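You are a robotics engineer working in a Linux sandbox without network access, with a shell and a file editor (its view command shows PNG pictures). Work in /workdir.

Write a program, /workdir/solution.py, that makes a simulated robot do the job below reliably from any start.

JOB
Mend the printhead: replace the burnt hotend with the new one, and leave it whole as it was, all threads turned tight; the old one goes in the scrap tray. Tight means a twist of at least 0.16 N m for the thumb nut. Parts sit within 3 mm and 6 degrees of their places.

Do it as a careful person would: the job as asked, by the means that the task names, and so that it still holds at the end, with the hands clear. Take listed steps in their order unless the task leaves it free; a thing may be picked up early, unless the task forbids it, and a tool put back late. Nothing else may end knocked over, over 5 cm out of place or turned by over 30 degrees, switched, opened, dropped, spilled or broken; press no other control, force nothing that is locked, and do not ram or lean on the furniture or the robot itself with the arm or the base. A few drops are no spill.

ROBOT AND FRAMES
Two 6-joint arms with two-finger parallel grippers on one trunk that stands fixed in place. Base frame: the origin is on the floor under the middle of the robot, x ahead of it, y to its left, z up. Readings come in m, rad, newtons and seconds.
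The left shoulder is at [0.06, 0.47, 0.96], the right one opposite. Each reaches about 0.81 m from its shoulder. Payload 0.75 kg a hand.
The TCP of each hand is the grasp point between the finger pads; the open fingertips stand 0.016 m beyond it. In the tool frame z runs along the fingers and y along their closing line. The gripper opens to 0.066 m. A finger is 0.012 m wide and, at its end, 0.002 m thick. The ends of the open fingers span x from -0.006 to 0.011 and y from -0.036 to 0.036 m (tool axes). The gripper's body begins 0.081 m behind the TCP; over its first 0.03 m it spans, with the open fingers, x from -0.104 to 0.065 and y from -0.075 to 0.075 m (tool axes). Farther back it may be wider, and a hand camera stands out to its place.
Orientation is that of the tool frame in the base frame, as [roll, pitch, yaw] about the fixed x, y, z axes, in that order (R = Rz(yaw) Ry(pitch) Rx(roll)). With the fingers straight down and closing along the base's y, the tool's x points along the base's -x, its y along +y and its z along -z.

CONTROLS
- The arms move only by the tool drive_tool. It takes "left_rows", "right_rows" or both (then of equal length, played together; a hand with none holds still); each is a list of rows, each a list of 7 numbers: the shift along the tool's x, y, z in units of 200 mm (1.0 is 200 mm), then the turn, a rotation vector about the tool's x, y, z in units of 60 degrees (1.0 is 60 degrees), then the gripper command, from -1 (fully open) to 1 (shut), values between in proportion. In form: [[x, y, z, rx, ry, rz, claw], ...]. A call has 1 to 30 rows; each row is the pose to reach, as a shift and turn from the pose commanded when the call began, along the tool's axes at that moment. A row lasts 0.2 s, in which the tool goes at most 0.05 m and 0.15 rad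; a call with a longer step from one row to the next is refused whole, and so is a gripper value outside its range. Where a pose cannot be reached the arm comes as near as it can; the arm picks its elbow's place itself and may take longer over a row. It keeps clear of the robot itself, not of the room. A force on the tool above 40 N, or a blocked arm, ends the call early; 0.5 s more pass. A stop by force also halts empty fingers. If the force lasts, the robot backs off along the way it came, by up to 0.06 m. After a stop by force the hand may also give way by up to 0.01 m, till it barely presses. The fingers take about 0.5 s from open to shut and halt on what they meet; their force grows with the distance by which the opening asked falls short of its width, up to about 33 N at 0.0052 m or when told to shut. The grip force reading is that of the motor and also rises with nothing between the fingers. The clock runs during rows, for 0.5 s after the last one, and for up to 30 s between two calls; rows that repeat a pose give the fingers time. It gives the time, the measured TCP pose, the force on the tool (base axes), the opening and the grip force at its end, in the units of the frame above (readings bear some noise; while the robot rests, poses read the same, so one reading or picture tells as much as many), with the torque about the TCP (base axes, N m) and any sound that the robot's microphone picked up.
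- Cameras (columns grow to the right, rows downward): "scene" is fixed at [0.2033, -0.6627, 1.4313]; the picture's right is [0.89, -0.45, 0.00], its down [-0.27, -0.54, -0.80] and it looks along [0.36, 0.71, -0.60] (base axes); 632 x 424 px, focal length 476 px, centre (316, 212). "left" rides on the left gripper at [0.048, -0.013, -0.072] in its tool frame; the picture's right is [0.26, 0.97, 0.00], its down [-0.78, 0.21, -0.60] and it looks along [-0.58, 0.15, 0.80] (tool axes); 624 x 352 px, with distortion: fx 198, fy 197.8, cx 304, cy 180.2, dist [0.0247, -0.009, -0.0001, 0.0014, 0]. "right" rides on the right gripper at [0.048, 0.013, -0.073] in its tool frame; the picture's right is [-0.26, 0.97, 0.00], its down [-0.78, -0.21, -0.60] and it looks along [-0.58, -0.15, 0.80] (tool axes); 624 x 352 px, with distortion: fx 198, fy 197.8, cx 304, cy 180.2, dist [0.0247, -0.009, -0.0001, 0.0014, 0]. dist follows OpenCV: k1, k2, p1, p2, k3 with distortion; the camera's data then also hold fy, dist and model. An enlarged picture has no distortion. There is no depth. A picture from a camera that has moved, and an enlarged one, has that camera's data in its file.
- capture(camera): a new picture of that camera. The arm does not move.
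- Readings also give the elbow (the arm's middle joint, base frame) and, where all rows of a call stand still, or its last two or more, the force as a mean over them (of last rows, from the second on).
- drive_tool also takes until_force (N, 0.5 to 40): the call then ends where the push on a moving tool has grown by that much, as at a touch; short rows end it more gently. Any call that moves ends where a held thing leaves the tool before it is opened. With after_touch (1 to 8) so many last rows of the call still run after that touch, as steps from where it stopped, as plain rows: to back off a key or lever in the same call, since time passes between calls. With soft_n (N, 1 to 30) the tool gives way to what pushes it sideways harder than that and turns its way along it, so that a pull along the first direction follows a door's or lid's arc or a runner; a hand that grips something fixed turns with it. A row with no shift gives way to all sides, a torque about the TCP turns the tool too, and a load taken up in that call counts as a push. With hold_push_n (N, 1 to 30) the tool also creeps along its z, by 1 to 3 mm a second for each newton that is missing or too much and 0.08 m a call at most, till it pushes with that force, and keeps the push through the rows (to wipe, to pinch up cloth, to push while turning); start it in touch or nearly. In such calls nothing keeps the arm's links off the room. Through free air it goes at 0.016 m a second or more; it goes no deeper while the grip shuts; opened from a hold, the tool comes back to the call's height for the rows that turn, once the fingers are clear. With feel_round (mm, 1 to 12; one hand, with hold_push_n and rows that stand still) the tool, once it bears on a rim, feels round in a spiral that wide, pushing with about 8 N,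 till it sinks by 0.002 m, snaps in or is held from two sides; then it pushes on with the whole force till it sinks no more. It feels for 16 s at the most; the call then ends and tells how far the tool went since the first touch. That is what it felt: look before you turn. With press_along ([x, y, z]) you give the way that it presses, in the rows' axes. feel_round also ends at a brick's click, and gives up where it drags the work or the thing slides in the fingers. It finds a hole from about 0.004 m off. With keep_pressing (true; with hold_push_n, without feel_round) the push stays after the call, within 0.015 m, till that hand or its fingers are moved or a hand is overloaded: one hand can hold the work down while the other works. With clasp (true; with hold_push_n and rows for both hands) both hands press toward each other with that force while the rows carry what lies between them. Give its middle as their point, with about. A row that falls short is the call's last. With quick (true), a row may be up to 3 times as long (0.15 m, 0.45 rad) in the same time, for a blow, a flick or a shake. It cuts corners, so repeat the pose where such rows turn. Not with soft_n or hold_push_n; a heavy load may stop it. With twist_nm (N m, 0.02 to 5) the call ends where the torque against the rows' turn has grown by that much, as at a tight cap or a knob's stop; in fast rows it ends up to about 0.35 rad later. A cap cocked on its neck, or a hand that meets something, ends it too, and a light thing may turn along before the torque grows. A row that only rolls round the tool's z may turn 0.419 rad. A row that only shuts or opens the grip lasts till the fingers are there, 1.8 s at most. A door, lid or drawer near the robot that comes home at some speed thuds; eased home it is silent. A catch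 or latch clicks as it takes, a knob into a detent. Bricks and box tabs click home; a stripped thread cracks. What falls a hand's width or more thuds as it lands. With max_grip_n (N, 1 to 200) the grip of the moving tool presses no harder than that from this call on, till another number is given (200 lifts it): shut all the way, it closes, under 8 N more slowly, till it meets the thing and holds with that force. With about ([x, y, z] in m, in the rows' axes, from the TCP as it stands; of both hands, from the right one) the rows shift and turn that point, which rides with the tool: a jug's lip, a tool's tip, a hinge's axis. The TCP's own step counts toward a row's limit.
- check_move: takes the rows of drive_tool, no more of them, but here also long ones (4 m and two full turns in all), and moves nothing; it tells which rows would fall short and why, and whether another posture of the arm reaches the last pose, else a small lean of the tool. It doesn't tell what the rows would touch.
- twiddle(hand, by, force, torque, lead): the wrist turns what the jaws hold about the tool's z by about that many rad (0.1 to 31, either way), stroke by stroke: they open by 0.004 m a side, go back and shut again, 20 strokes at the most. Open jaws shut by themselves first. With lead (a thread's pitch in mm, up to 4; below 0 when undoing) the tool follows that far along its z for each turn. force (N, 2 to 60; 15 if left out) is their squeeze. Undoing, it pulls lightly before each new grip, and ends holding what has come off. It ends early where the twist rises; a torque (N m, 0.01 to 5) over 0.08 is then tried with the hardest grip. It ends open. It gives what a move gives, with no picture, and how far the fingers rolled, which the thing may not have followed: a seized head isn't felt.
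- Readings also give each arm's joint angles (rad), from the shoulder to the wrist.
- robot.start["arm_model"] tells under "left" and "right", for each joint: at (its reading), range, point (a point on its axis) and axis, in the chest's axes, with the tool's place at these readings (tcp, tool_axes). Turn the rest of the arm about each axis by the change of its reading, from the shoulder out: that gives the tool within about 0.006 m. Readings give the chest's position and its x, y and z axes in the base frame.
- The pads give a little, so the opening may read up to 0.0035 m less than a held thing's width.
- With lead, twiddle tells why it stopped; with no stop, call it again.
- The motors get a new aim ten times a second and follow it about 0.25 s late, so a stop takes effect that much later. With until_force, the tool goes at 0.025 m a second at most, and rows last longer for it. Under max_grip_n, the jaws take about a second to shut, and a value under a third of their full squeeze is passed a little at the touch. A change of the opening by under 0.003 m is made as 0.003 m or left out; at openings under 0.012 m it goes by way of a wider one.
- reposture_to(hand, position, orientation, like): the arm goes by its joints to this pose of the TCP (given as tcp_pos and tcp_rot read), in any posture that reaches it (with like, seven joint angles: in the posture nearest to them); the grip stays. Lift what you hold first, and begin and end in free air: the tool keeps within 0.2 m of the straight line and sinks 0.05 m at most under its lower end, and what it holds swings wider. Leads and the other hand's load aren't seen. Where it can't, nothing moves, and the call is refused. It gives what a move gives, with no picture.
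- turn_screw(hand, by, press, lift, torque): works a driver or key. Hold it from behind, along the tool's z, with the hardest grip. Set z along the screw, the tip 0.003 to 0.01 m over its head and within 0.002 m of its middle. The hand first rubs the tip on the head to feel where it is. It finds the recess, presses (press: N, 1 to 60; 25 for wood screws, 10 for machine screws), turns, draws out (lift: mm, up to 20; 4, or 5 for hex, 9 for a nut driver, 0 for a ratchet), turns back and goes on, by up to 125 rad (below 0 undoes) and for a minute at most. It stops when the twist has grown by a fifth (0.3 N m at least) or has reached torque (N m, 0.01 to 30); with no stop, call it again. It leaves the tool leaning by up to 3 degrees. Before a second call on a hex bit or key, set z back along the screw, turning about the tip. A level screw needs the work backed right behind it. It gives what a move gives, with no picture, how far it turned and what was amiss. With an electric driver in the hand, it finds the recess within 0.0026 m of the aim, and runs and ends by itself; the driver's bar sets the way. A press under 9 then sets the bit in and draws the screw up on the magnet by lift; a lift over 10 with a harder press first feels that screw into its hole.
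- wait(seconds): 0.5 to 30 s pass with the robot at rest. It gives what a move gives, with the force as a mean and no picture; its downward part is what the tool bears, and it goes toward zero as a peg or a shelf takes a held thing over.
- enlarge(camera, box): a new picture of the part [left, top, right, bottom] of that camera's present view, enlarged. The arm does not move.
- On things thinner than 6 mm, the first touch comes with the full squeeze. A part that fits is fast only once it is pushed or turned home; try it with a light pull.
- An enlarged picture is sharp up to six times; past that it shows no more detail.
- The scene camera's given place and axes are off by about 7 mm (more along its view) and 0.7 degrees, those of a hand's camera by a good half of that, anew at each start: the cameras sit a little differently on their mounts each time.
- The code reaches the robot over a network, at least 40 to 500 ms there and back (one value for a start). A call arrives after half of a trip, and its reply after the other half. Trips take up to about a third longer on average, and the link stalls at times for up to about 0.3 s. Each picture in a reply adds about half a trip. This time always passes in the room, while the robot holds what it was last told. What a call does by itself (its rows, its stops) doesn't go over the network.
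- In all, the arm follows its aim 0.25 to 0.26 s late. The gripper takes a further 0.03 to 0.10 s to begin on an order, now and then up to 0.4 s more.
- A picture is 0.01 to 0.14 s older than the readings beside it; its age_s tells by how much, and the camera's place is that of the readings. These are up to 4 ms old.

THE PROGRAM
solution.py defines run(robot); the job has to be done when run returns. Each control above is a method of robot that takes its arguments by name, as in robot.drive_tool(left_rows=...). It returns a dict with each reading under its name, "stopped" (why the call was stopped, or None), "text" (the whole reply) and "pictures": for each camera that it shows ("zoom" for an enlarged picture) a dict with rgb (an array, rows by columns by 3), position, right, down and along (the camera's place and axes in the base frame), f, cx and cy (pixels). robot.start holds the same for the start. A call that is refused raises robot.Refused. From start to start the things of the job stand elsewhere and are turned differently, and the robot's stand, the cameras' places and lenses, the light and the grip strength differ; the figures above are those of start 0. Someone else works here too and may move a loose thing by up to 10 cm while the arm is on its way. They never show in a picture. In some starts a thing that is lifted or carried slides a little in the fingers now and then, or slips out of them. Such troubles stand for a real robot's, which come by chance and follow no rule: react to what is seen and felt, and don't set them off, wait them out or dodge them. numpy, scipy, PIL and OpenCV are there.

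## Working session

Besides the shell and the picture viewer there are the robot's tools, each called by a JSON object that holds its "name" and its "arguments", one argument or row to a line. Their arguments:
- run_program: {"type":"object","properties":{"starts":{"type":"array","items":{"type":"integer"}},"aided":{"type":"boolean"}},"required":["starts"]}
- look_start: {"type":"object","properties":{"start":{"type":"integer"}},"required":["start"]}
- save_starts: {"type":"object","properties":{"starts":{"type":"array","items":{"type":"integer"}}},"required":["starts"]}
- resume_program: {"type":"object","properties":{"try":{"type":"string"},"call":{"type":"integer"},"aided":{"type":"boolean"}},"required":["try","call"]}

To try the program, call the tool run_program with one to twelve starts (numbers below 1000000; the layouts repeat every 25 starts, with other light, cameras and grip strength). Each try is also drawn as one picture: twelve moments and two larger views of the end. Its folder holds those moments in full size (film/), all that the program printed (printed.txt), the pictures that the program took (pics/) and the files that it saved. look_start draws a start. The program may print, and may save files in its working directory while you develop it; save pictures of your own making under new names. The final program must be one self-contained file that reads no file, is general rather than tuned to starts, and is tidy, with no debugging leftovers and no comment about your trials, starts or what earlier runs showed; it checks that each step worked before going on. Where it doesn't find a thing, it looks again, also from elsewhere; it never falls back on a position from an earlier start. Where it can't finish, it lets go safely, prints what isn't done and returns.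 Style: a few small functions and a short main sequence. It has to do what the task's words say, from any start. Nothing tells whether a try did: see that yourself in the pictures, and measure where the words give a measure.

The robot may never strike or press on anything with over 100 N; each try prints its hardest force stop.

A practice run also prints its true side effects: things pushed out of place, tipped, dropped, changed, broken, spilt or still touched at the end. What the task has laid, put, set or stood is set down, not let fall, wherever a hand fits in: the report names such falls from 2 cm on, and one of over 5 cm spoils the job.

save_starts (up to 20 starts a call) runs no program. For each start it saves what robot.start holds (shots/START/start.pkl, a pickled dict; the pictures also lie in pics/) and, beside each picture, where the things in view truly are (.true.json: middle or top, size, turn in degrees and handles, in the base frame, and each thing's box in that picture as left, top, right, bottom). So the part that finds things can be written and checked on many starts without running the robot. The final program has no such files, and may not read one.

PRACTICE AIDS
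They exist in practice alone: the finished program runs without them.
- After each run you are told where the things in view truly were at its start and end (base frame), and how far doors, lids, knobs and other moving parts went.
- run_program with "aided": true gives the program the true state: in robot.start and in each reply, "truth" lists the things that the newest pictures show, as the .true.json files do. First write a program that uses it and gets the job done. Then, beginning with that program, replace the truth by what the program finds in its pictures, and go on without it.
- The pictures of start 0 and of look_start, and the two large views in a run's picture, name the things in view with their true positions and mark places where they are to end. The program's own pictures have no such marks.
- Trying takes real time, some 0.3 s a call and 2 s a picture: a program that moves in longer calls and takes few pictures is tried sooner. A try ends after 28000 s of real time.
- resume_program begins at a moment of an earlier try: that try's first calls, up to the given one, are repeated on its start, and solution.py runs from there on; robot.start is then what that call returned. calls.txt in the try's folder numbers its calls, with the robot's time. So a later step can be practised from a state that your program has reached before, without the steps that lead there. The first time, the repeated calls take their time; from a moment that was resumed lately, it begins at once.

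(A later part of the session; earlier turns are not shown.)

View /workdir/tmp/a.png

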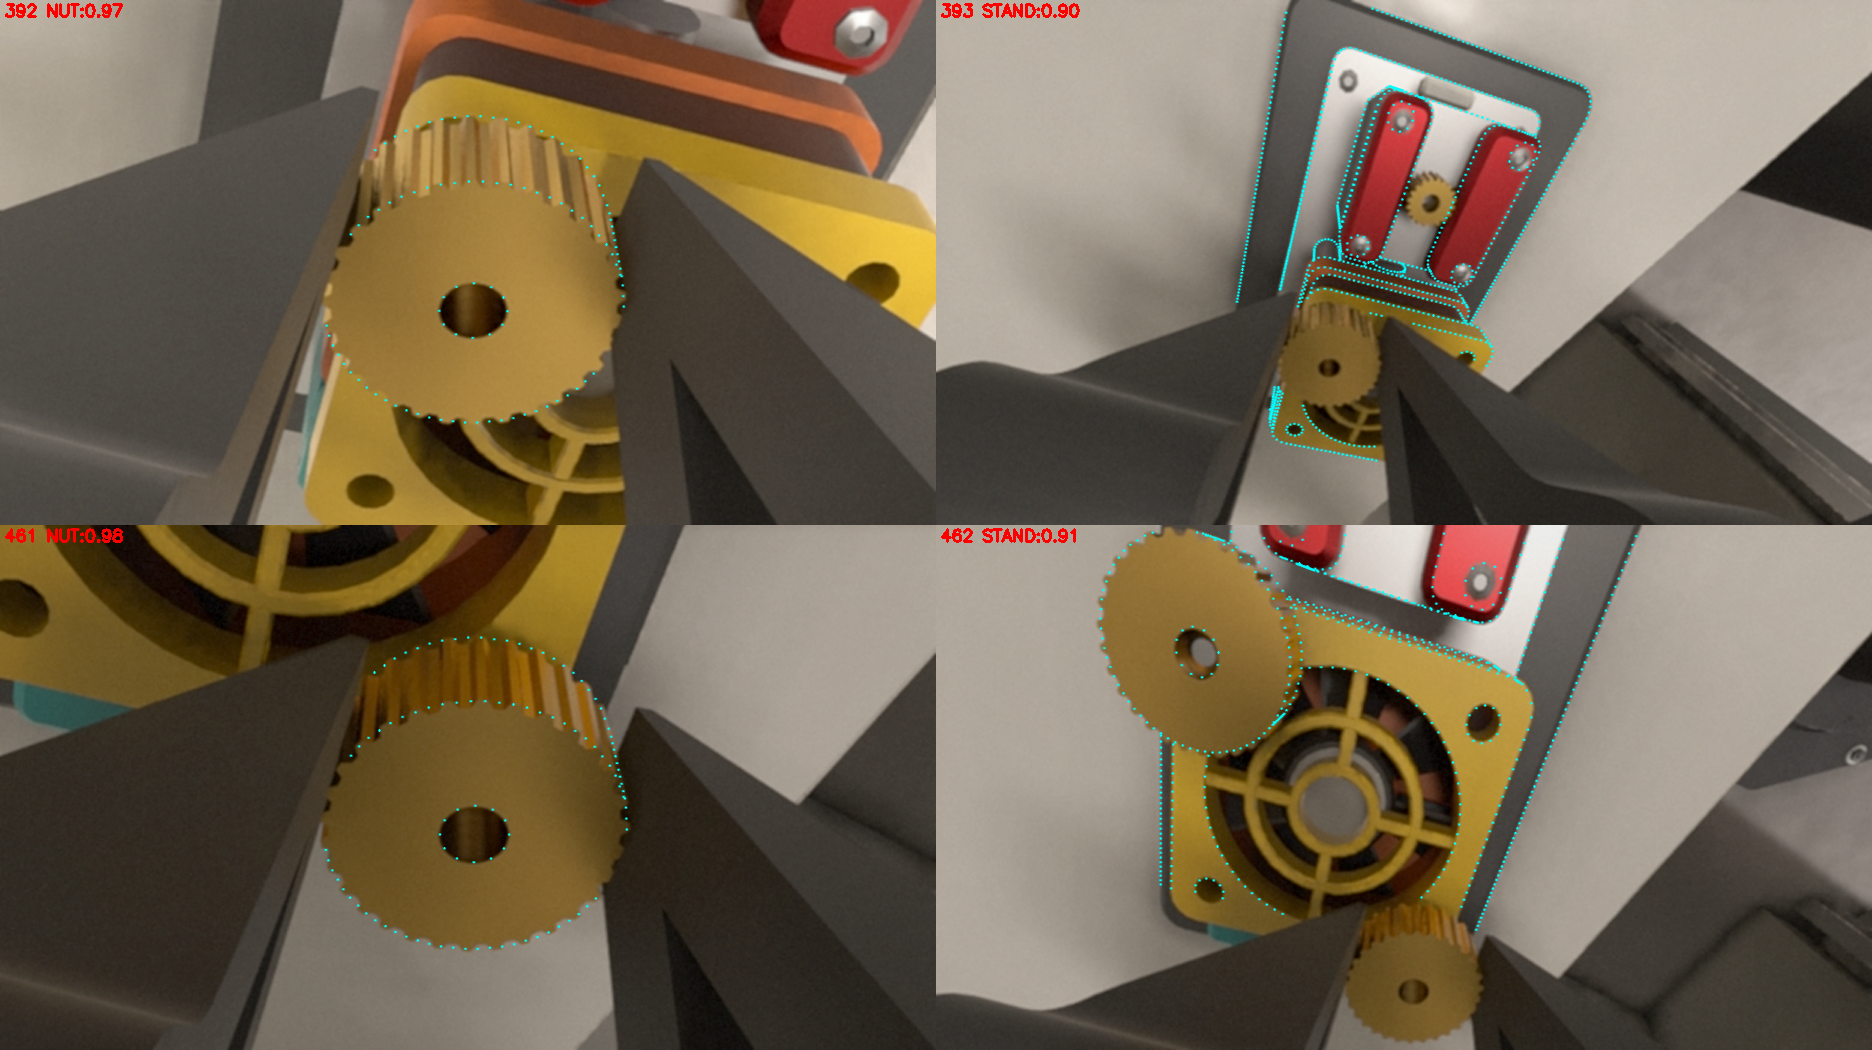

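```bash
cd /workdir && wc -l src/*.py && cat b.sh r.sh && cat src/hand.py
```

```text
   239 src/bench.py
     2 src/cfg.py
    70 src/dev.py
   187 src/devrun.py
    93 src/est.py
   319 src/hand.py
   421 src/job.py
   110 src/parts.py
   322 src/vis.py
    24 src/x1.py
    32 src/x10.py
    35 src/x11.py
    36 src/x12.py
    23 src/x13.py
    26 src/x14.py
    23 src/x2.py
    27 src/x3.py
    16 src/x4.py
    25 src/x5.py
    37 src/x6.py
    34 src/x7.py
    41 src/x8.py
    33 src/x9.py
  2175 total
#!/bin/bash
cd /workdir; cat src/vis.py src/est.py src/parts.py src/hand.py src/bench.py src/job.py "$@" > solution.py; python3 -c "import solution"
#!/bin/bash
# r.sh [state.pkl|-] [last]
cd /workdir; R=None; [ -n "$1" ] && [ "$1" != "-" ] && R="'/workdir/runs/$1'"; echo -e "\nRESUME, LAST = $R, ${2:-None}" > src/cfg.py; ./b.sh src/devrun.py src/cfg.py


# ---------------------------------------------------------------- moving a hand

class Trouble(Exception):
    """A step did not work."""


class Stopped(Trouble):
    """The controller ended a move early."""


def pointing(azimuth, tilt=0.0):
    """Tool axes with the fingers down, leaning by tilt towards the azimuth in which the camera looks."""
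    return rot((0, 0, azimuth)) @ rot((0, -tilt, 0)) @ np.diag([-1.0, 1, -1])


class Hand:
    """One arm with its gripper and camera. Poses are true ones, as far as the belief knows them."""

    PLAY = np.array([3.5, 22, 10, 4, 6, 5]) * 1e-3      # a moving joint trails its aim by this much, rad
    SAG = np.array([0, -15, 4, 0, -3, 0]) * 1e-3
    WANDER = 2.5e-3                                     # joint error that changes with posture, rad
    LEAST = np.array([-9, -9, 0.33, -9, 0.08, -9])      # keeps elbow and wrist from going straight
    SLACK = np.array([10, 2, 15, 60, 14, 20]) * 1e-2    # a plan keeps this far from the joints' ends
    STIFFNESS = np.array([175, 175, 175, 45, 45, 45])   # N m per rad
    HOVER = 0.01                                        # rad of the shoulder joint, about 5 mm
    STROKE = 0.066

    def __init__(self, robot, side, belief):
        self.robot, self.side, self.belief = robot, side, belief
        self.chain = Chain(robot.start['arm_model'][side], np.array(robot.start['chest position']))
        self.offset, self.wander, self.mount = [(side, k) for k in ('offset', 'wander', 'mount')]
        camera = robot.start['pictures'][side]
        self.lens = Picture(camera)
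        self.q, self.claw, self.held, self.held_at, self.snapped = self.chain.q0, -1.0, None, None, False
        self.skew = np.zeros(6)                         # from the tool's pose as read to that in the pictures' data
        belief.set(self.offset, np.zeros(6), np.diag(np.array([10, 20, 20, 40, 40, 50]) * 1e-3) ** 2)
        belief.set(self.wander, np.zeros(6), np.eye(6) * self.WANDER ** 2)
        self.read(robot.start)
        self.given_mount = inv(self.chain.forward(self.q)[0]) @ self.lens.given
        belief.set(self.mount, self.given_mount, spread(4, 0.4))
        self.sag, self.play, self.aim = self.SAG.copy(), self.PLAY.copy(), self.q.copy()

    def read(self, reply):
        self.reply = reply
        self.snapped |= 'snap' in reply.get('text', '')
        self.opening = reply[self.side + '_opening']
        self.reading = pose(reply[self.side + '_tcp_pos'], Rotation.from_euler('xyz', reply[self.side + '_tcp_rot']).as_matrix())
        self.note(moved(self.reading, self.skew), np.array(reply[self.side + '_joint angles'])[self.chain.index])

    def note(self, reading, near):
        q = self.chain.inverse(reading, near)
        q = near if q is None else q
        travel = np.abs(q - self.q)
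        keep = np.exp(-travel / 0.1)
        self.belief.value[self.wander] = self.belief[self.wander] * keep
        self.belief.fade(self.wander, keep, np.diag(self.WANDER ** 2 * (1 - keep ** 2) + 6e-4 ** 2))
        self.belief.loosen(self.offset, np.diag(travel * [1, 1, 1, 1, 1, 0.02]) * 3e-3 ** 2)
        self.q = q

    @property
    def error(self):
        return self.belief[self.offset] + self.belief[self.wander]

    @property
    def tool(self):
        return self.chain.forward(self.q + self.error)[0]

    @property
    def camera(self):
        return self.tool @ self.belief[self.mount]

    @property
    def grip(self):
        """Pose of the held thing in the tool's frame."""
        return self.belief[self.mount] @ self.held_at

    @property
    def load(self):
        return self.tool @ self.grip

    def joints_for(self, T, slack=0.0):
        """Motor angles, elbow up and within their ranges, that put the tool at T; else None."""
        wrist = apply(T, (0, 0, -0.2)) - self.chain.point[1]
        if norm(wrist) > 0.605:
            return None
        q = np.array([np.arctan2(wrist[1], wrist[0]) * self.chain.axis[0, 2], 0.6, 1.1, 0, 1.2, 0])
        q[5] = rotvec(self.chain.forward(q)[0][:3, :3].T @ T[:3, :3])[2] * self.roll_sense
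        q = self.chain.inverse(T, q)
        if q is None:
            return None
        if np.sin(q[4]) < 0:
            q = q * [1, 1, 1, 1, -1, 1] + [0, 0, 0, np.pi, 0, np.pi]
        q = (q - self.error + np.pi) % (2 * np.pi) - np.pi
        low, high = self.chain.limits.T
        return q if np.all((q > np.maximum(low, self.LEAST) + slack) & (q < high - 0.005 - slack)) else None

    def reaches(self, T):
        return self.joints_for(T, self.SLACK) is not None

    @property
    def roll_sense(self):
        return np.sign(self.chain.axis[5] @ self.chain.tool[:3, 2])

    def send(self, aims, **options):
        """Drive through a list of joint aims, in steps that the controller allows."""
        path, last = [], self.chain.forward(self.aim)[0]
        for a, b in zip([self.aim, *aims], aims):
            T = self.chain.forward(b)[0]
            d = gap(last, T)
            n = int(max(norm(d[:3]) / 0.045, norm(d[3:]) / 0.14)) + 1
            path += [a + (b - a) * k / n for k in range(1, n + 1)]
            last = T
        while path:
            origin, rows = inv(self.chain.forward(self.aim)[0]), []
            for q in path[:30]:
                D = origin @ self.chain.forward(q)[0]
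                if rows and (np.abs(q - self.aim).max() > 2.6):
                    break
                rows.append([*map(float, D[:3, 3] / 0.2), *map(float, rotvec(D[:3, :3]) / (60 * DEG)), self.claw])
            self.aim, path = path[len(rows) - 1], path[len(rows):]
            self.drive(rows, **options)

    def drive(self, rows, **options):
        self.read(self.robot.drive_tool(**{self.side + '_rows': rows}, **options))
        stopped = self.reply['stopped'] or ('out of reach' in self.reply['text'] and 'out of reach')
        if stopped:
            self.aim = self.q.copy()
            raise Stopped(stopped)

    def roll(self, to, step=0.41, **options):
        """Set the fingers, then turn the last joint alone to this angle."""
        turn, arm = (to - self.aim[5]) * self.roll_sense, self.aim[:5]
        self.aim = np.r_[arm, to]
        try:
            self.drive([[0, 0, 0, 0, 0, float(a / (60 * DEG)), self.claw]
                        for a in np.linspace(0, turn, int(abs(turn) / step) + 2)], **options)
        finally:
            self.aim = np.r_[arm, self.aim[5]]

    def follow(self, joints, free=True):
        """Run through motor angles, taking up each joint's play on the way and easing it at the end."""
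        at, ways, way = self.q.copy(), [], np.zeros(6)
        for q in joints:
            go = np.abs(q - at) > 3e-4
            way, at = np.where(go, np.sign(q - at), way), np.where(go, q, at)
            ways.append(way)
        aims = [q + self.sag + w * self.play for q, w in zip([self.q, *joints], [ways[0], *ways])]
        start = self.q
        self.send(aims + [aims[-1]] * 2 + [joints[-1] + self.sag])
        if free:
            short = np.clip(joints[-1] - self.q, -0.015, 0.015) * np.abs(way)
            far = np.abs(joints[-1] - start) > 0.05
            self.sag += short * np.where(far, 0.6, 0.4)
            self.play = np.clip(self.play + short * way * np.where(far, 0.1, 0.3), 0.4 * self.PLAY, 1.6 * self.PLAY)

    def move(self, *targets, pace=0.03, free=True, dodge=lambda T: T):
        """Take the tool along straight lines through the targets, pace metres a row; dodge may bend the way."""
        joints, q0, T0 = [], self.q, self.tool
        for T in targets:
            q1 = self.joints_for(T)
            if q1 is None:
                raise Trouble(f'the {self.side} hand cannot reach {np.round(T[:3, 3], 3)}')
            d = gap(T0, T)
            n = int(max(norm(d[:3]) / pace, norm(d[3:]) / 0.13, abs(q1[5] - q0[5]) / 0.13)) + 1
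            for t in np.arange(1, n + 1) / n:
                q = q0 + (q1 - q0) * t + self.error
                on_line = pose(T0[:3, 3] + d[:3] * t, self.chain.forward(q)[0][:3, :3])
                line = self.chain.inverse(dodge(on_line) if norm(d[:2]) > 5 * MM or norm(d[3:]) > 0.1 else on_line, q)
                joints.append((q if line is None else line) - self.error)
            q0, T0 = q1, T
        self.follow(joints, free)

    def steps_to(self, T, point):
        """Joint steps that take a point of the tool to where it is in T, and how each joint shifts that point.

        The jerky wrist joints rest if they can."""
        q = self.joints_for(T)
        step = np.zeros(6) if q is None else q - self.q
        step[3:] *= np.abs(step[3:]) > (0.015, 0.02, 0.007)
        F, J = self.chain.forward(self.q + self.error)
        J = (lever(F[:3, :3] @ point) @ J)[:3]
        step[:3] = np.linalg.solve(J[:, :3], apply(T, point) - apply(F, point) - J[:, 3:] @ step[3:])
        return step, J

    def trim(self, T, within, tries=4):
        """Correct small misses of T at the fingertips."""
        for _ in range(tries):
            step, J = self.steps_to(T, (0, 0, TIP))
            if norm(J @ step * [1, 1, 0.5]) > within or step[3:].any():
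                self.follow([self.q + step])

    def line_up(self, T, point):
        """Hover so that a dip of the shoulder joint alone takes a point of the tool to where it is in T."""
        for count in range(9):
            step, J = self.steps_to(T, point)
            step[1] = 0 if self.HOVER / 2 < step[1] < 2 * self.HOVER else step[1] - self.HOVER
            sideways = norm((J - np.outer(J[:, 1], J[2] / J[2, 1])).T) * np.abs(step)
            if norm(sideways) < (0.35 + 0.03 * count) * MM and not step[1] and not step[3:].any():
                return
            step[:3] *= (sideways[:3] > 0.2 * MM) | (np.arange(3) == 1)
            self.follow([self.q + step])

    def dip(self, T, point, depth):
        """Lower the point this far below its place in T, by the shoulder joint alone; gives how deep it got."""
        step, J = self.steps_to(T, point)
        rest, down = self.aim, np.eye(6)[1]
        start = self.q[1] + self.sag[1] + self.play[1] - rest[1]
        self.send([rest + down * (start + (step[1] - depth / J[2, 1]) * t) for t in (0, 0.35, 0.7, 1, 1)])
        return (apply(T, point) - apply(self.tool, point))[2]

    def press(self, force):
        """Bear straight down with about this force, then ease off."""
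        load = -force * self.chain.forward(self.q)[1][2] / self.STIFFNESS
        self.send([self.q + self.sag + load * share for share in (0.3, 0.6, 0.8, 1, 1, 1, 1, 0.4, 0, 0)])

    def spread_to(self, width):
        """The fingers go to this opening with the next move."""
        self.claw, self.held = float(1 - 2 * min(width, self.STROKE) / self.STROKE), None

    def open(self, width=STROKE):
        self.spread_to(width)
        self.send([self.aim] * 2)

    def shut(self, force=30):
        self.claw = 1.0
        self.send([self.aim] * 2, max_grip_n=force)

    def hold(self, thing, grasp):
        """Note that the thing is now between the fingers; grasp is the tool's pose in its frame."""
        self.held, self.held_at = thing, inv(grasp @ self.belief[self.mount])

    def grips(self, thing):
        return (thing.width - 5) * MM < self.opening < self.STROKE - 4 * MM

    def shape(self, T, opening=None):
        """The hand's solids with the tool at T."""
        return [(PALM, T)] + [(model, T @ A) for model, A in self.fingers(opening)]

    def rise(self, dz, pace=0.015):
        self.move(raised(self.tool, dz), pace=pace, free=False)

    def vantage(self, point, distance, turn=0.0):
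        """A tool pose from which the camera has a free view of the point."""
        way = np.subtract(point, self.chain.point[0])
        for tilt in np.arange(0, 60, 10) * DEG:
            R = pointing(np.arctan2(way[1], way[0]) + turn, tilt)
            T = pose(point - R @ (self.given_mount[:3, 3] + np.array([-0.2, 0, 0.98]) * distance), R)
            if self.reaches(T):
                return T
        return None

    # ------------------------------------------------------------ its camera

    def photo(self, points=None, margin=12):
        """A picture enlarged round these points of the room, or the whole view."""
        size = self.lens.size
        low, high = np.zeros(2), size
        if points is not None:
            px = np.clip(self.lens.project(apply(inv(self.camera), points)), 0, size)
            low, high = px.min(0) - margin, px.max(0) + margin
        span = size * np.clip(((high - low) / size).max(), 0.22, 1)
        corner = np.clip((low + high - span) / 2, 0, size - span)
        box = [int(v) for v in np.r_[corner, corner + span]]
        picture = Picture(self.robot.enlarge(camera=self.side, box=box)['pictures']['zoom'])
        tool = picture.given @ inv(self.given_mount)
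        self.skew += 0.35 * (gap(self.reading, tool) - self.skew)
        self.note(tool, self.q)
        return picture

    def fingers(self, opening=None):
        return [(model, pose((0, side * (opening or self.opening) / 2, 0))) for side, model in FINGERS.items()]

    def on_plane(self, picture, px, z):
        """Where the rays through these pixels meet the height z."""
        C = self.camera
        rays = picture.ray(px) @ C[:3, :3].T
        return C[:3, 3] + rays * (z - C[2, 3]) / np.minimum(rays[..., 2:], -0.05)

    def in_front(self, load=True):
        """The fingers, and what they hold, as things that hide others from the camera."""
        parts = self.fingers() + ([(self.held.model, self.grip)] if self.held and load else [])
        return [(model, inv(self.belief[self.mount]) @ A, 0.8 * MM) for model, A in parts]

    def effects(self, T, key=None):
        """How the belief's entries shift pose T in the camera's frame; without key, T rides on the tool."""
        F, J = self.chain.forward(self.q + self.error)
        C = self.camera
        to_camera = both(C[:3, :3].T)
        effects = {self.mount: -to_camera @ lever(T[:3, 3] - C[:3, 3]) @ both(F[:3, :3])}
        if key is not None:
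            arm = -to_camera @ lever(T[:3, 3] - F[:3, 3]) @ J
            effects.update({key: to_camera, self.offset: arm, self.wander: arm})
        return effects

    def calibrate(self):
        """Find where the camera sits on the hand, from the outline of the fingertips."""
        picture = self.photo(apply(self.tool, [(8, 40, 16), (8, -40, 16), (-10, 0, -10)] * np.array(MM)), 22)
        effects, prior = self.effects(self.tool), inv(self.belief[self.mount])
        T, cov, match = picture.locate(self.fingers(), prior, self.belief.link(effects)[1], sure=0.97)
        if match > 0.8:
            self.belief.learn(effects, gap(prior, T), cov)
        return match > 0.8

    def check_load(self):
        """Measure how the held thing sits in the fingers."""
        if not self.grips(self.held):
            raise Trouble(f'the {self.held.name} has slipped out')
        model = self.held.model
        picture = self.photo(apply(self.load, model.corners), 18)
        R = both(self.belief[self.mount][:3, :3].T)
        for shift, turn in [((1.5, 0.4, 1), (0.7, 2, 0.7)), ((5, 1, 4), (2, 10, 2)), ((5, 3, 4), (10, 12, 12))]:
            cov = R @ spread(np.array(shift), np.array(turn)) @ R.T
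            T, _, match = picture.locate([(model, pose())], self.held_at, cov, self.in_front(load=False))
            if match > 0.75:
                self.held_at = T
                return True
        return False
```

```bash
cd /workdir && cat src/job.py
```

```text
# ---------------------------------------------------------------- taking and setting down

def span(thing):
    return Hand.STROKE if thing.turns else 2 * thing.width * MM


def grasp(thing, azimuth=np.pi, tilt=0.0):
    """Tool pose, in the thing's frame, for a grip. Across its length, a hotend is taken corner to corner."""
    across = thing.model is HOTEND and abs(np.sin(azimuth)) > 0.7
    hold = np.array((-8.5, 0, 16) if across else thing.hold, float)
    hold += (6 * np.sin(tilt) * np.cos(azimuth), 6 * np.sin(tilt) * np.sin(azimuth), 4 - 4 * np.cos(tilt))
    return pose(hold * MM, pointing(azimuth, tilt)) @ pose((-PAD if thing.turns or tilt else 0, 0, -TIP))


def sides(thing):
    """Azimuths, in degrees, from which the thing can be gripped."""
    return (180, 0, 64, 116, 244, 296) if thing.model is HOTEND else range(180, 540, 360 // (thing.turns or 12))


def grasps(thing, T):
    """The grips that the thing allows at pose T, the most upright and square first."""
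    options = itertools.product(range(0, max(thing.tumble, 55) + 1, 5), (0, 4, -4, 8, -8, 12, -12), sides(thing))
    grips = [(grasp(thing, (side + skew) * DEG, tilt * DEG), abs(skew) + 20 * (side % 30 > 0) + tilt / 100)
             for tilt, skew, side in options]
    leans = [np.arccos(np.clip(-T[2, :3] @ grip[:3, 2], -1, 1)) / DEG for grip, _ in grips]
    return [grips[k][0] for k in sorted(range(len(grips)), key=lambda k: leans[k] + grips[k][1]) if leans[k] < 57]


def clearance(thing, T, grip):
    """How far the fingertips reach below the top of the thing at pose T."""
    return apply(T, thing.model.corners)[:, 2].max() - apply(T @ grip, (PAD, 0, TIP))[2]


def reach_round(bench, hand, thing, grip):
    """Bring the open fingers down on both sides of the thing."""
    hand.spread_to(span(thing))
    clear = clearance(thing, bench.where(thing), grip)
    bench.travel(hand, raised(bench.where(thing) @ grip, clear + 20 * MM))
    bench.look(hand, thing)
    hand.move(raised(bench.where(thing) @ grip, clear + 4 * MM), pace=0.012)
    bench.look(hand, thing)
    hand.trim(raised(bench.where(thing) @ grip, clear + 4 * MM), 1.5 * MM)
    hand.move(bench.where(thing) @ grip, pace=0.008)
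    hand.trim(bench.where(thing) @ grip, 0.7 * MM)


def pull(hand, lift):
    """Raise the hand by lift, pulling harder if what it holds sits fast."""
    start = hand.tool
    for more in (0, 10, 20, 30):
        hand.move(raised(start, lift + more * MM), pace=0.008, free=False)
        if hand.tool[2, 3] > start[2, 3] + lift - 6 * MM:
            return
    raise Trouble(f'the {hand.held.name} does not come off')


def pick_up(bench, hand, thing, grip):
    """Take the thing and lift it clear of the bench, or of the guides on the stand."""
    reach_round(bench, hand, thing, grip)
    if thing.on_stand is not None and thing in bench.nuts and lift_of(thing) < THREAD + 3 * MM:
        undo(bench, hand, thing)
    hand.shut()
    if not hand.grips(thing):
        raise Trouble(f'the fingers did not close on the {thing.name}')
    T, carrier = bench.where(thing), bench.carrier(thing)
    free = BENCH + thing.rise * MM - T[2, 3] if carrier is bench.stand else 0
    hand.hold(thing, grip)
    bench.lose(thing, T)
    pull(hand, max(free, 0) + 10 * MM)
    if carrier is bench.stand:
        bench.nudged(carrier)
        bench.look(hand, carrier)
    hand.check_load()


def set_down(bench, hand, T):
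    """Stand the held thing at pose T and let go."""
    thing = hand.held
    bench.travel(hand, raised(T, 8 * MM) @ inv(hand.grip))
    hand.check_load()
    hand.move(raised(T, -1.5 * MM) @ inv(hand.grip), pace=0.005, free=False)
    bench.note(thing, pose((*hand.load[:2, 3], T[2, 3]), T[:3, :3]), 1.5, 2)
    clear = clearance(thing, T, inv(hand.grip))
    hand.open(hand.opening + 14 * MM)
    hand.rise(clear + 20 * MM)
    bench.look(hand, thing)


def first_place(bench, hand, thing, grip, places):
    """The first of the places that the hand can serve with this grip, or None."""
    return next((T for T in places if bench.fits(hand, T @ grip, thing, 10 * MM, bench.tray)), None)


def ferry(bench, hand, thing, places):
    """Move the thing to one of the places, with any grip that allows it. False if none does."""
    if hand.held is not thing:
        T = bench.where(thing)
        grip = next((grip for grip in grasps(thing, T) if bench.fits(hand, T @ grip, thing, 3 * MM)
                     and first_place(bench, hand, thing, grip, places) is not None), None)
        if grip is None:
            return False
        pick_up(bench, hand, thing, grip)
    T = first_place(bench, hand, thing, inv(hand.grip), places)
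    set_down(bench, hand, below(bench, hand) if T is None else T)
    return T is not None


def below(bench, hand):
    """The nearest free place for the held thing as it hangs."""
    near, R = hand.load[:2, 3], hand.load[:3, :3]
    under = pose((*near, bench.mat.level(near) - (hand.held.model.corners @ R[2]).min()), R)
    places = itertools.islice(bench.free_places(hand.held, near, [R]), 200)
    T = first_place(bench, hand, hand.held, inv(hand.grip), places)
    return under if T is None else T


def parking(bench, thing, near, attitudes, clear=0.0, grip=None):
    """Free places, this far clear of the handover, at which the left hand can take the thing again."""
    grip = grasp(thing) if grip is None else grip
    places = (T for T in bench.free_places(thing, near, attitudes)
              if norm(T[:2, 3] - HANDOVER) > clear and bench.fits(bench.left, T @ grip, thing, 14 * MM))
    return list(itertools.islice(places, 20 * len(attitudes)))


def beside_stand(bench, thing):
    stand, shoulder = bench.belief[bench.stand], bench.left.chain.point[0]
    return parking(bench, thing, (0.88 * stand[:3, 3] + 0.12 * shoulder)[:2], [rot((0, 0, yaw_of(stand)))], 0.15)


def between_hands(bench, thing):
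    """Places that both hands reach, with the thing pointing along the right arm."""
    way = HANDOVER - bench.right.chain.point[0][:2]
    return parking(bench, thing, HANDOVER, [rot((0, 0, np.arctan2(way[1], way[0]) + a)) for a in (np.pi, 0)])


def set_right(bench, thing):
    """Stand the thing upright within the left hand's reach, or a quarter turn nearer to that. False if it can't be."""
    T = bench.where(thing)
    side = min(np.multiply(sides(thing), DEG), key=lambda a: T[2, :2] @ (np.cos(a), np.sin(a)))
    for tilt in np.arange(0, np.arccos(min(T[2, 2], 1)) + 45 * DEG, 90 * DEG):
        attitudes = ANY_WAY @ rot(tilt * np.array([-np.sin(side), np.cos(side), 0]))
        grip = grasp(thing, side, tilt - 40 * DEG) if tilt else None
        if ferry(bench, bench.left, thing, parking(bench, thing, T[:2, 3], attitudes, grip=grip)):
            return True
    return False


def make_way(bench, hand):
    """Take a hand back to its own side of the bench."""
    bench.travel(hand, hand.vantage(np.r_[Bench.LOOKOUTS[hand.side][0], BENCH], 0.32))


def trace(bench, hand, thing):
    """See to it that it is known where a thing is."""
    if hand is bench.left and not bench.stand.known:
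        bench.find(hand, bench.stand)
    if hand.held is thing or bench.carrier(thing).known:
        return
    if bench.astray(thing):
        bench.travel(hand, hand.vantage(apply(bench.belief[bench.stand], thing.home[:3, 3]), 0.17))
        thing.on_stand = bench.inspect(hand, bench.look(hand, bench.stand), thing, thing.home, spread(np.array([1, 1, 4]), 3))
        if thing.on_stand is not None:
            return
    bench.find(hand, thing, first=int(thing.model is HOTEND))


def bring_near(bench, thing):
    """Get a thing to where the left hand can take it from above."""
    left, right = bench.left, bench.right
    for _ in range(6):
        if right.held is not thing:
            trace(bench, left, thing)
            T = bench.where(thing)
            if left.held is not thing and T[2, 2] > 0.8 and bench.fits(left, T @ grasp(thing), thing, 3 * MM):
                return
            if set_right(bench, thing):
                continue
            make_way(bench, left)
            bench.find(right, thing, first=1)
        ferry(bench, right, thing, parking(bench, thing, HANDOVER, ANY_WAY))
        make_way(bench, right)
        bench.find(left, thing)
    raise Trouble(f'the left hand cannot get hold of the {thing.name}')


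# ---------------------------------------------------------------- the thumb nuts

def lift_of(part):
    """How far a part on the stand is above its seat."""
    return part.on_stand[2, 3] - part.home[2, 3]


def regrip(bench, hand, nut, roll):
    """Open the fingers, swing the wrist to this angle and centre it on the nut."""
    hand.spread_to(34 * MM)
    hand.roll(roll)
    azimuth = yaw_of(inv(bench.where(nut)) @ hand.tool) + np.pi
    hand.trim(bench.where(nut) @ grasp(nut, azimuth), 1 * MM, tries=2)


def stroke(bench, hand, nut, way, **options):
    """One swing of the wrist on the nut: way 1 undoes it, -1 does it up."""
    regrip(bench, hand, nut, -way * SWING)
    hand.claw = 1.0
    hand.roll(way * SWING, **options)
    if not hand.grips(nut):
        raise Trouble('the fingers lost the thumb nut')
    nut.on_stand = raised(nut.home, np.clip(lift_of(nut) + way * PITCH * SWING / np.pi, 0, THREAD))


def undo(bench, hand, nut):
    """Turn the nut till a light pull lifts it."""
    for count in range(16):
        stroke(bench, hand, nut, 1, max_grip_n=15 if count else 30)
        if lift_of(nut) > THREAD - 0.2 * MM:
            start = hand.tool
            hand.rise(5 * MM)
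            if hand.tool[2, 3] - start[2, 3] > 2.5 * MM:
                nut.on_stand = raised(nut.on_stand, hand.tool[2, 3] - start[2, 3])
                return
            hand.move(start, free=False)
    raise Trouble('the thumb nut does not come off')


def wring(bench, hand, nut):
    """Turn on in small steps with the hardest grip; True once the twist shows the nut to be tight."""
    regrip(bench, hand, nut, 0.5)
    bench.nudged(bench.stand)
    bench.look(hand, bench.stand)
    regrip(bench, hand, nut, 0.4)
    hand.shut(200)
    tight = 0
    for _ in range(12):
        hand.roll(hand.aim[5] - 0.05)
        tight += abs(hand.reply[hand.side + '_wrist_torque'][2]) > TWIST
        if tight == 2:
            return hand.grips(nut)
    return False


def do_up(bench, hand, nut):
    """Run the nut down its stud and tighten it."""
    reach_round(bench, hand, nut, grasp(nut))
    for _ in range(14):
        try:
            stroke(bench, hand, nut, -1, max_grip_n=15, twist_nm=0.08)
        except Stopped:
            if wring(bench, hand, nut):
                return
    raise Trouble('the thumb nut does not get tight')


# ---------------------------------------------------------------- putting parts on

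def sight(bench, hand):
    """Measure the held part and the stand; gives how far the part is from its seat."""
    hand.check_load()
    bench.look(hand, bench.stand)
    return (inv(bench.belief[bench.stand] @ hand.held.home) @ hand.load)[:3, 3]


def enter(bench, hand, part, above):
    """Bring the held part's foot into its guides; if it catches on them, lift it and aim anew."""
    entry = (part.rise - part.seat[2]) * MM
    bench.travel(hand, above(entry + 8 * MM))
    miss = sight(bench, hand)
    for _ in range(12):
        if not entry - 2 * MM < miss[2] < entry + 14 * MM or norm(miss[:2]) > 5 * MM:
            hand.move(raised(hand.tool, max(entry + 6 * MM - miss[2], 0)), above(entry + 6 * MM), pace=0.008)
            sight(bench, hand)
        hand.line_up(above(entry), hand.grip[:3, 3])
        hand.dip(above(entry), hand.grip[:3, 3], 7 * MM)
        bench.nudged(bench.stand, 0.4, 0.3)
        miss = sight(bench, hand)
        if miss[2] < entry - 2 * MM and norm(miss[:2]) < 2.2 * MM:
            return
    raise Trouble(f'the {part.name} does not go on')


def seat(bench, hand, part):
    """Put the held part in its place on the stand."""
    def above(dz):
        return bench.belief[bench.stand] @ pose((0, 0, dz)) @ part.home @ inv(hand.grip)

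    rest = THREAD if part in bench.nuts else 0
    hand.snapped = False
    enter(bench, hand, part, above)
    part.on_stand = raised(part.home, rest)
    with contextlib.suppress(Stopped):
        hand.move(above(rest - 2 * MM), pace=0.005, free=False)
        for force in (12, 17, 22, 27):
            if part is bench.duct and not hand.snapped:
                hand.press(force)
    bench.nudged(bench.stand)
    verify(bench, hand, part, rest)
    if part is bench.duct and not hand.snapped:
        part.on_stand = raised(part.home, 3 * MM)
        raise Trouble('the air duct has not snapped in')


def verify(bench, hand, part, lift):
    """Let go, draw the hand up and see that the part sits in its place, this high over its seat."""
    hand.open(span(part))
    bench.travel(hand, raised(bench.where(part) @ grasp(part), 40 * MM))
    picture, guess = bench.look(hand, bench.stand), part.on_stand
    bench.lose(part, bench.where(part))
    part.on_stand = bench.inspect(hand, picture, part, guess, spread(np.array([0.4, 0.4, 2]), 1.5))
    if not sits(part, lift):
        raise Trouble(f'the {part.name} does not sit in its place')
    part.on_stand = raised(part.home, lift)


def sits(part, lift):
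    if part.on_stand is None:
        return False
    d = gap(part.home, part.on_stand)
    return norm(d[:2]) < 2 * MM and d[2] < lift + 2.2 * MM and norm(d[3:6 if part.turns else 5]) < 4 * DEG


# ---------------------------------------------------------------- the steps

def get_ready(bench):
    """Learn how the cameras sit, and find the stand and the scrap tray."""
    for hand, thing in [(bench.right, bench.tray), (bench.left, bench.stand)]:
        for place in [(0.56, np.sign(hand.chain.point[0][1]) * 0.52), *Bench.LOOKOUTS[hand.side]]:
            bench.travel(hand, hand.vantage(np.r_[place, BENCH], 0.28))
            if hand.calibrate():
                break
        bench.find(hand, thing)
        for turn in (-0.8, 1.2):
            T = hand.vantage(apply(bench.belief[thing], (0, 0, 0.04)), 0.22, turn)
            if T is not None:
                bench.travel(hand, T)
                bench.look(hand, thing)
        make_way(bench, hand)
    bench.find(bench.left, bench.new, first=3)


def take_off(bench, part):
    """Take a part off the stand and leave it on the bench."""
    hand = bench.left
    trace(bench, hand, part)
    if part.on_stand is not None:
        pick_up(bench, hand, part, grasp(part))
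    if hand.held:
        ferry(bench, hand, part, between_hands(bench, part) if part is bench.old else beside_stand(bench, part))


def scrap(bench, old):
    """The right hand lays the burnt hotend in the tray."""
    hand = bench.right
    make_way(bench, bench.left)
    bench.find(hand, bench.tray)
    if not hand.held:
        bench.find(hand, old, first=1)
    if hand.held or not in_tray(bench, old):
        places = [bench.belief[bench.tray] @ pose((0, 0, 4 * MM), R) @ pose((7 * MM, 0, 0)) for R in ANY_WAY]
        ferry(bench, hand, old, places)
        bench.look(hand, bench.tray)
    if not in_tray(bench, old):
        raise Trouble('the burnt hotend is not in the tray')
    make_way(bench, hand)


def in_tray(bench, thing):
    return np.all(np.abs(apply(inv(bench.belief[bench.tray]) @ bench.where(thing), (-7 * MM, 0, 0))[:2]) < 35 * MM)


def put_on(bench, part):
    hand = bench.left
    trace(bench, hand, part)
    if sits(part, THREAD if part in bench.nuts else 0):
        return
    if not hand.held:
        if part.on_stand is None:
            bring_near(bench, part)
        pick_up(bench, hand, part, grasp(part))
    seat(bench, hand, part)


def tighten(bench, nut):
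    put_on(bench, nut)
    do_up(bench, bench.left, nut)
    nut.on_stand = nut.home
    verify(bench, bench.left, nut, 0)


def recover(bench, hand):
    """After trouble: note what the fingers have lost, and draw an empty hand up."""
    if hand.held and not hand.grips(hand.held):
        bench.lose(hand.held, hand.load)
        hand.held = None
    if not hand.held and hand.opening > 10 * MM:
        hand.open(hand.opening + 12 * MM)
    if not (hand.held and bench.stand.known) and hand.tool[2, 3] < BENCH + 0.13:
        hand.rise(BENCH + 0.14 - hand.tool[2, 3])
    if not hand.held:
        hand.open()


def attempt(bench, step, *args):
    """Do a step, beginning it afresh after trouble."""
    for left in range(5, -1, -1):
        try:
            return step(bench, *args)
        except Trouble as trouble:
            for hand in (bench.left, bench.right):
                with contextlib.suppress(Trouble):
                    recover(bench, hand)
            if not left:
                raise
            print(f'Trying again: {trouble}.')


def plan(bench):
    return ([(get_ready,)]
            + [(take_off, part) for part in [*bench.covers, bench.old]] + [(scrap, bench.old)]
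            + [(put_on, part) for part in [bench.new, bench.duct, bench.clamp, bench.fan, bench.guard]]
            + [(tighten, nut) for nut in bench.nuts])
```

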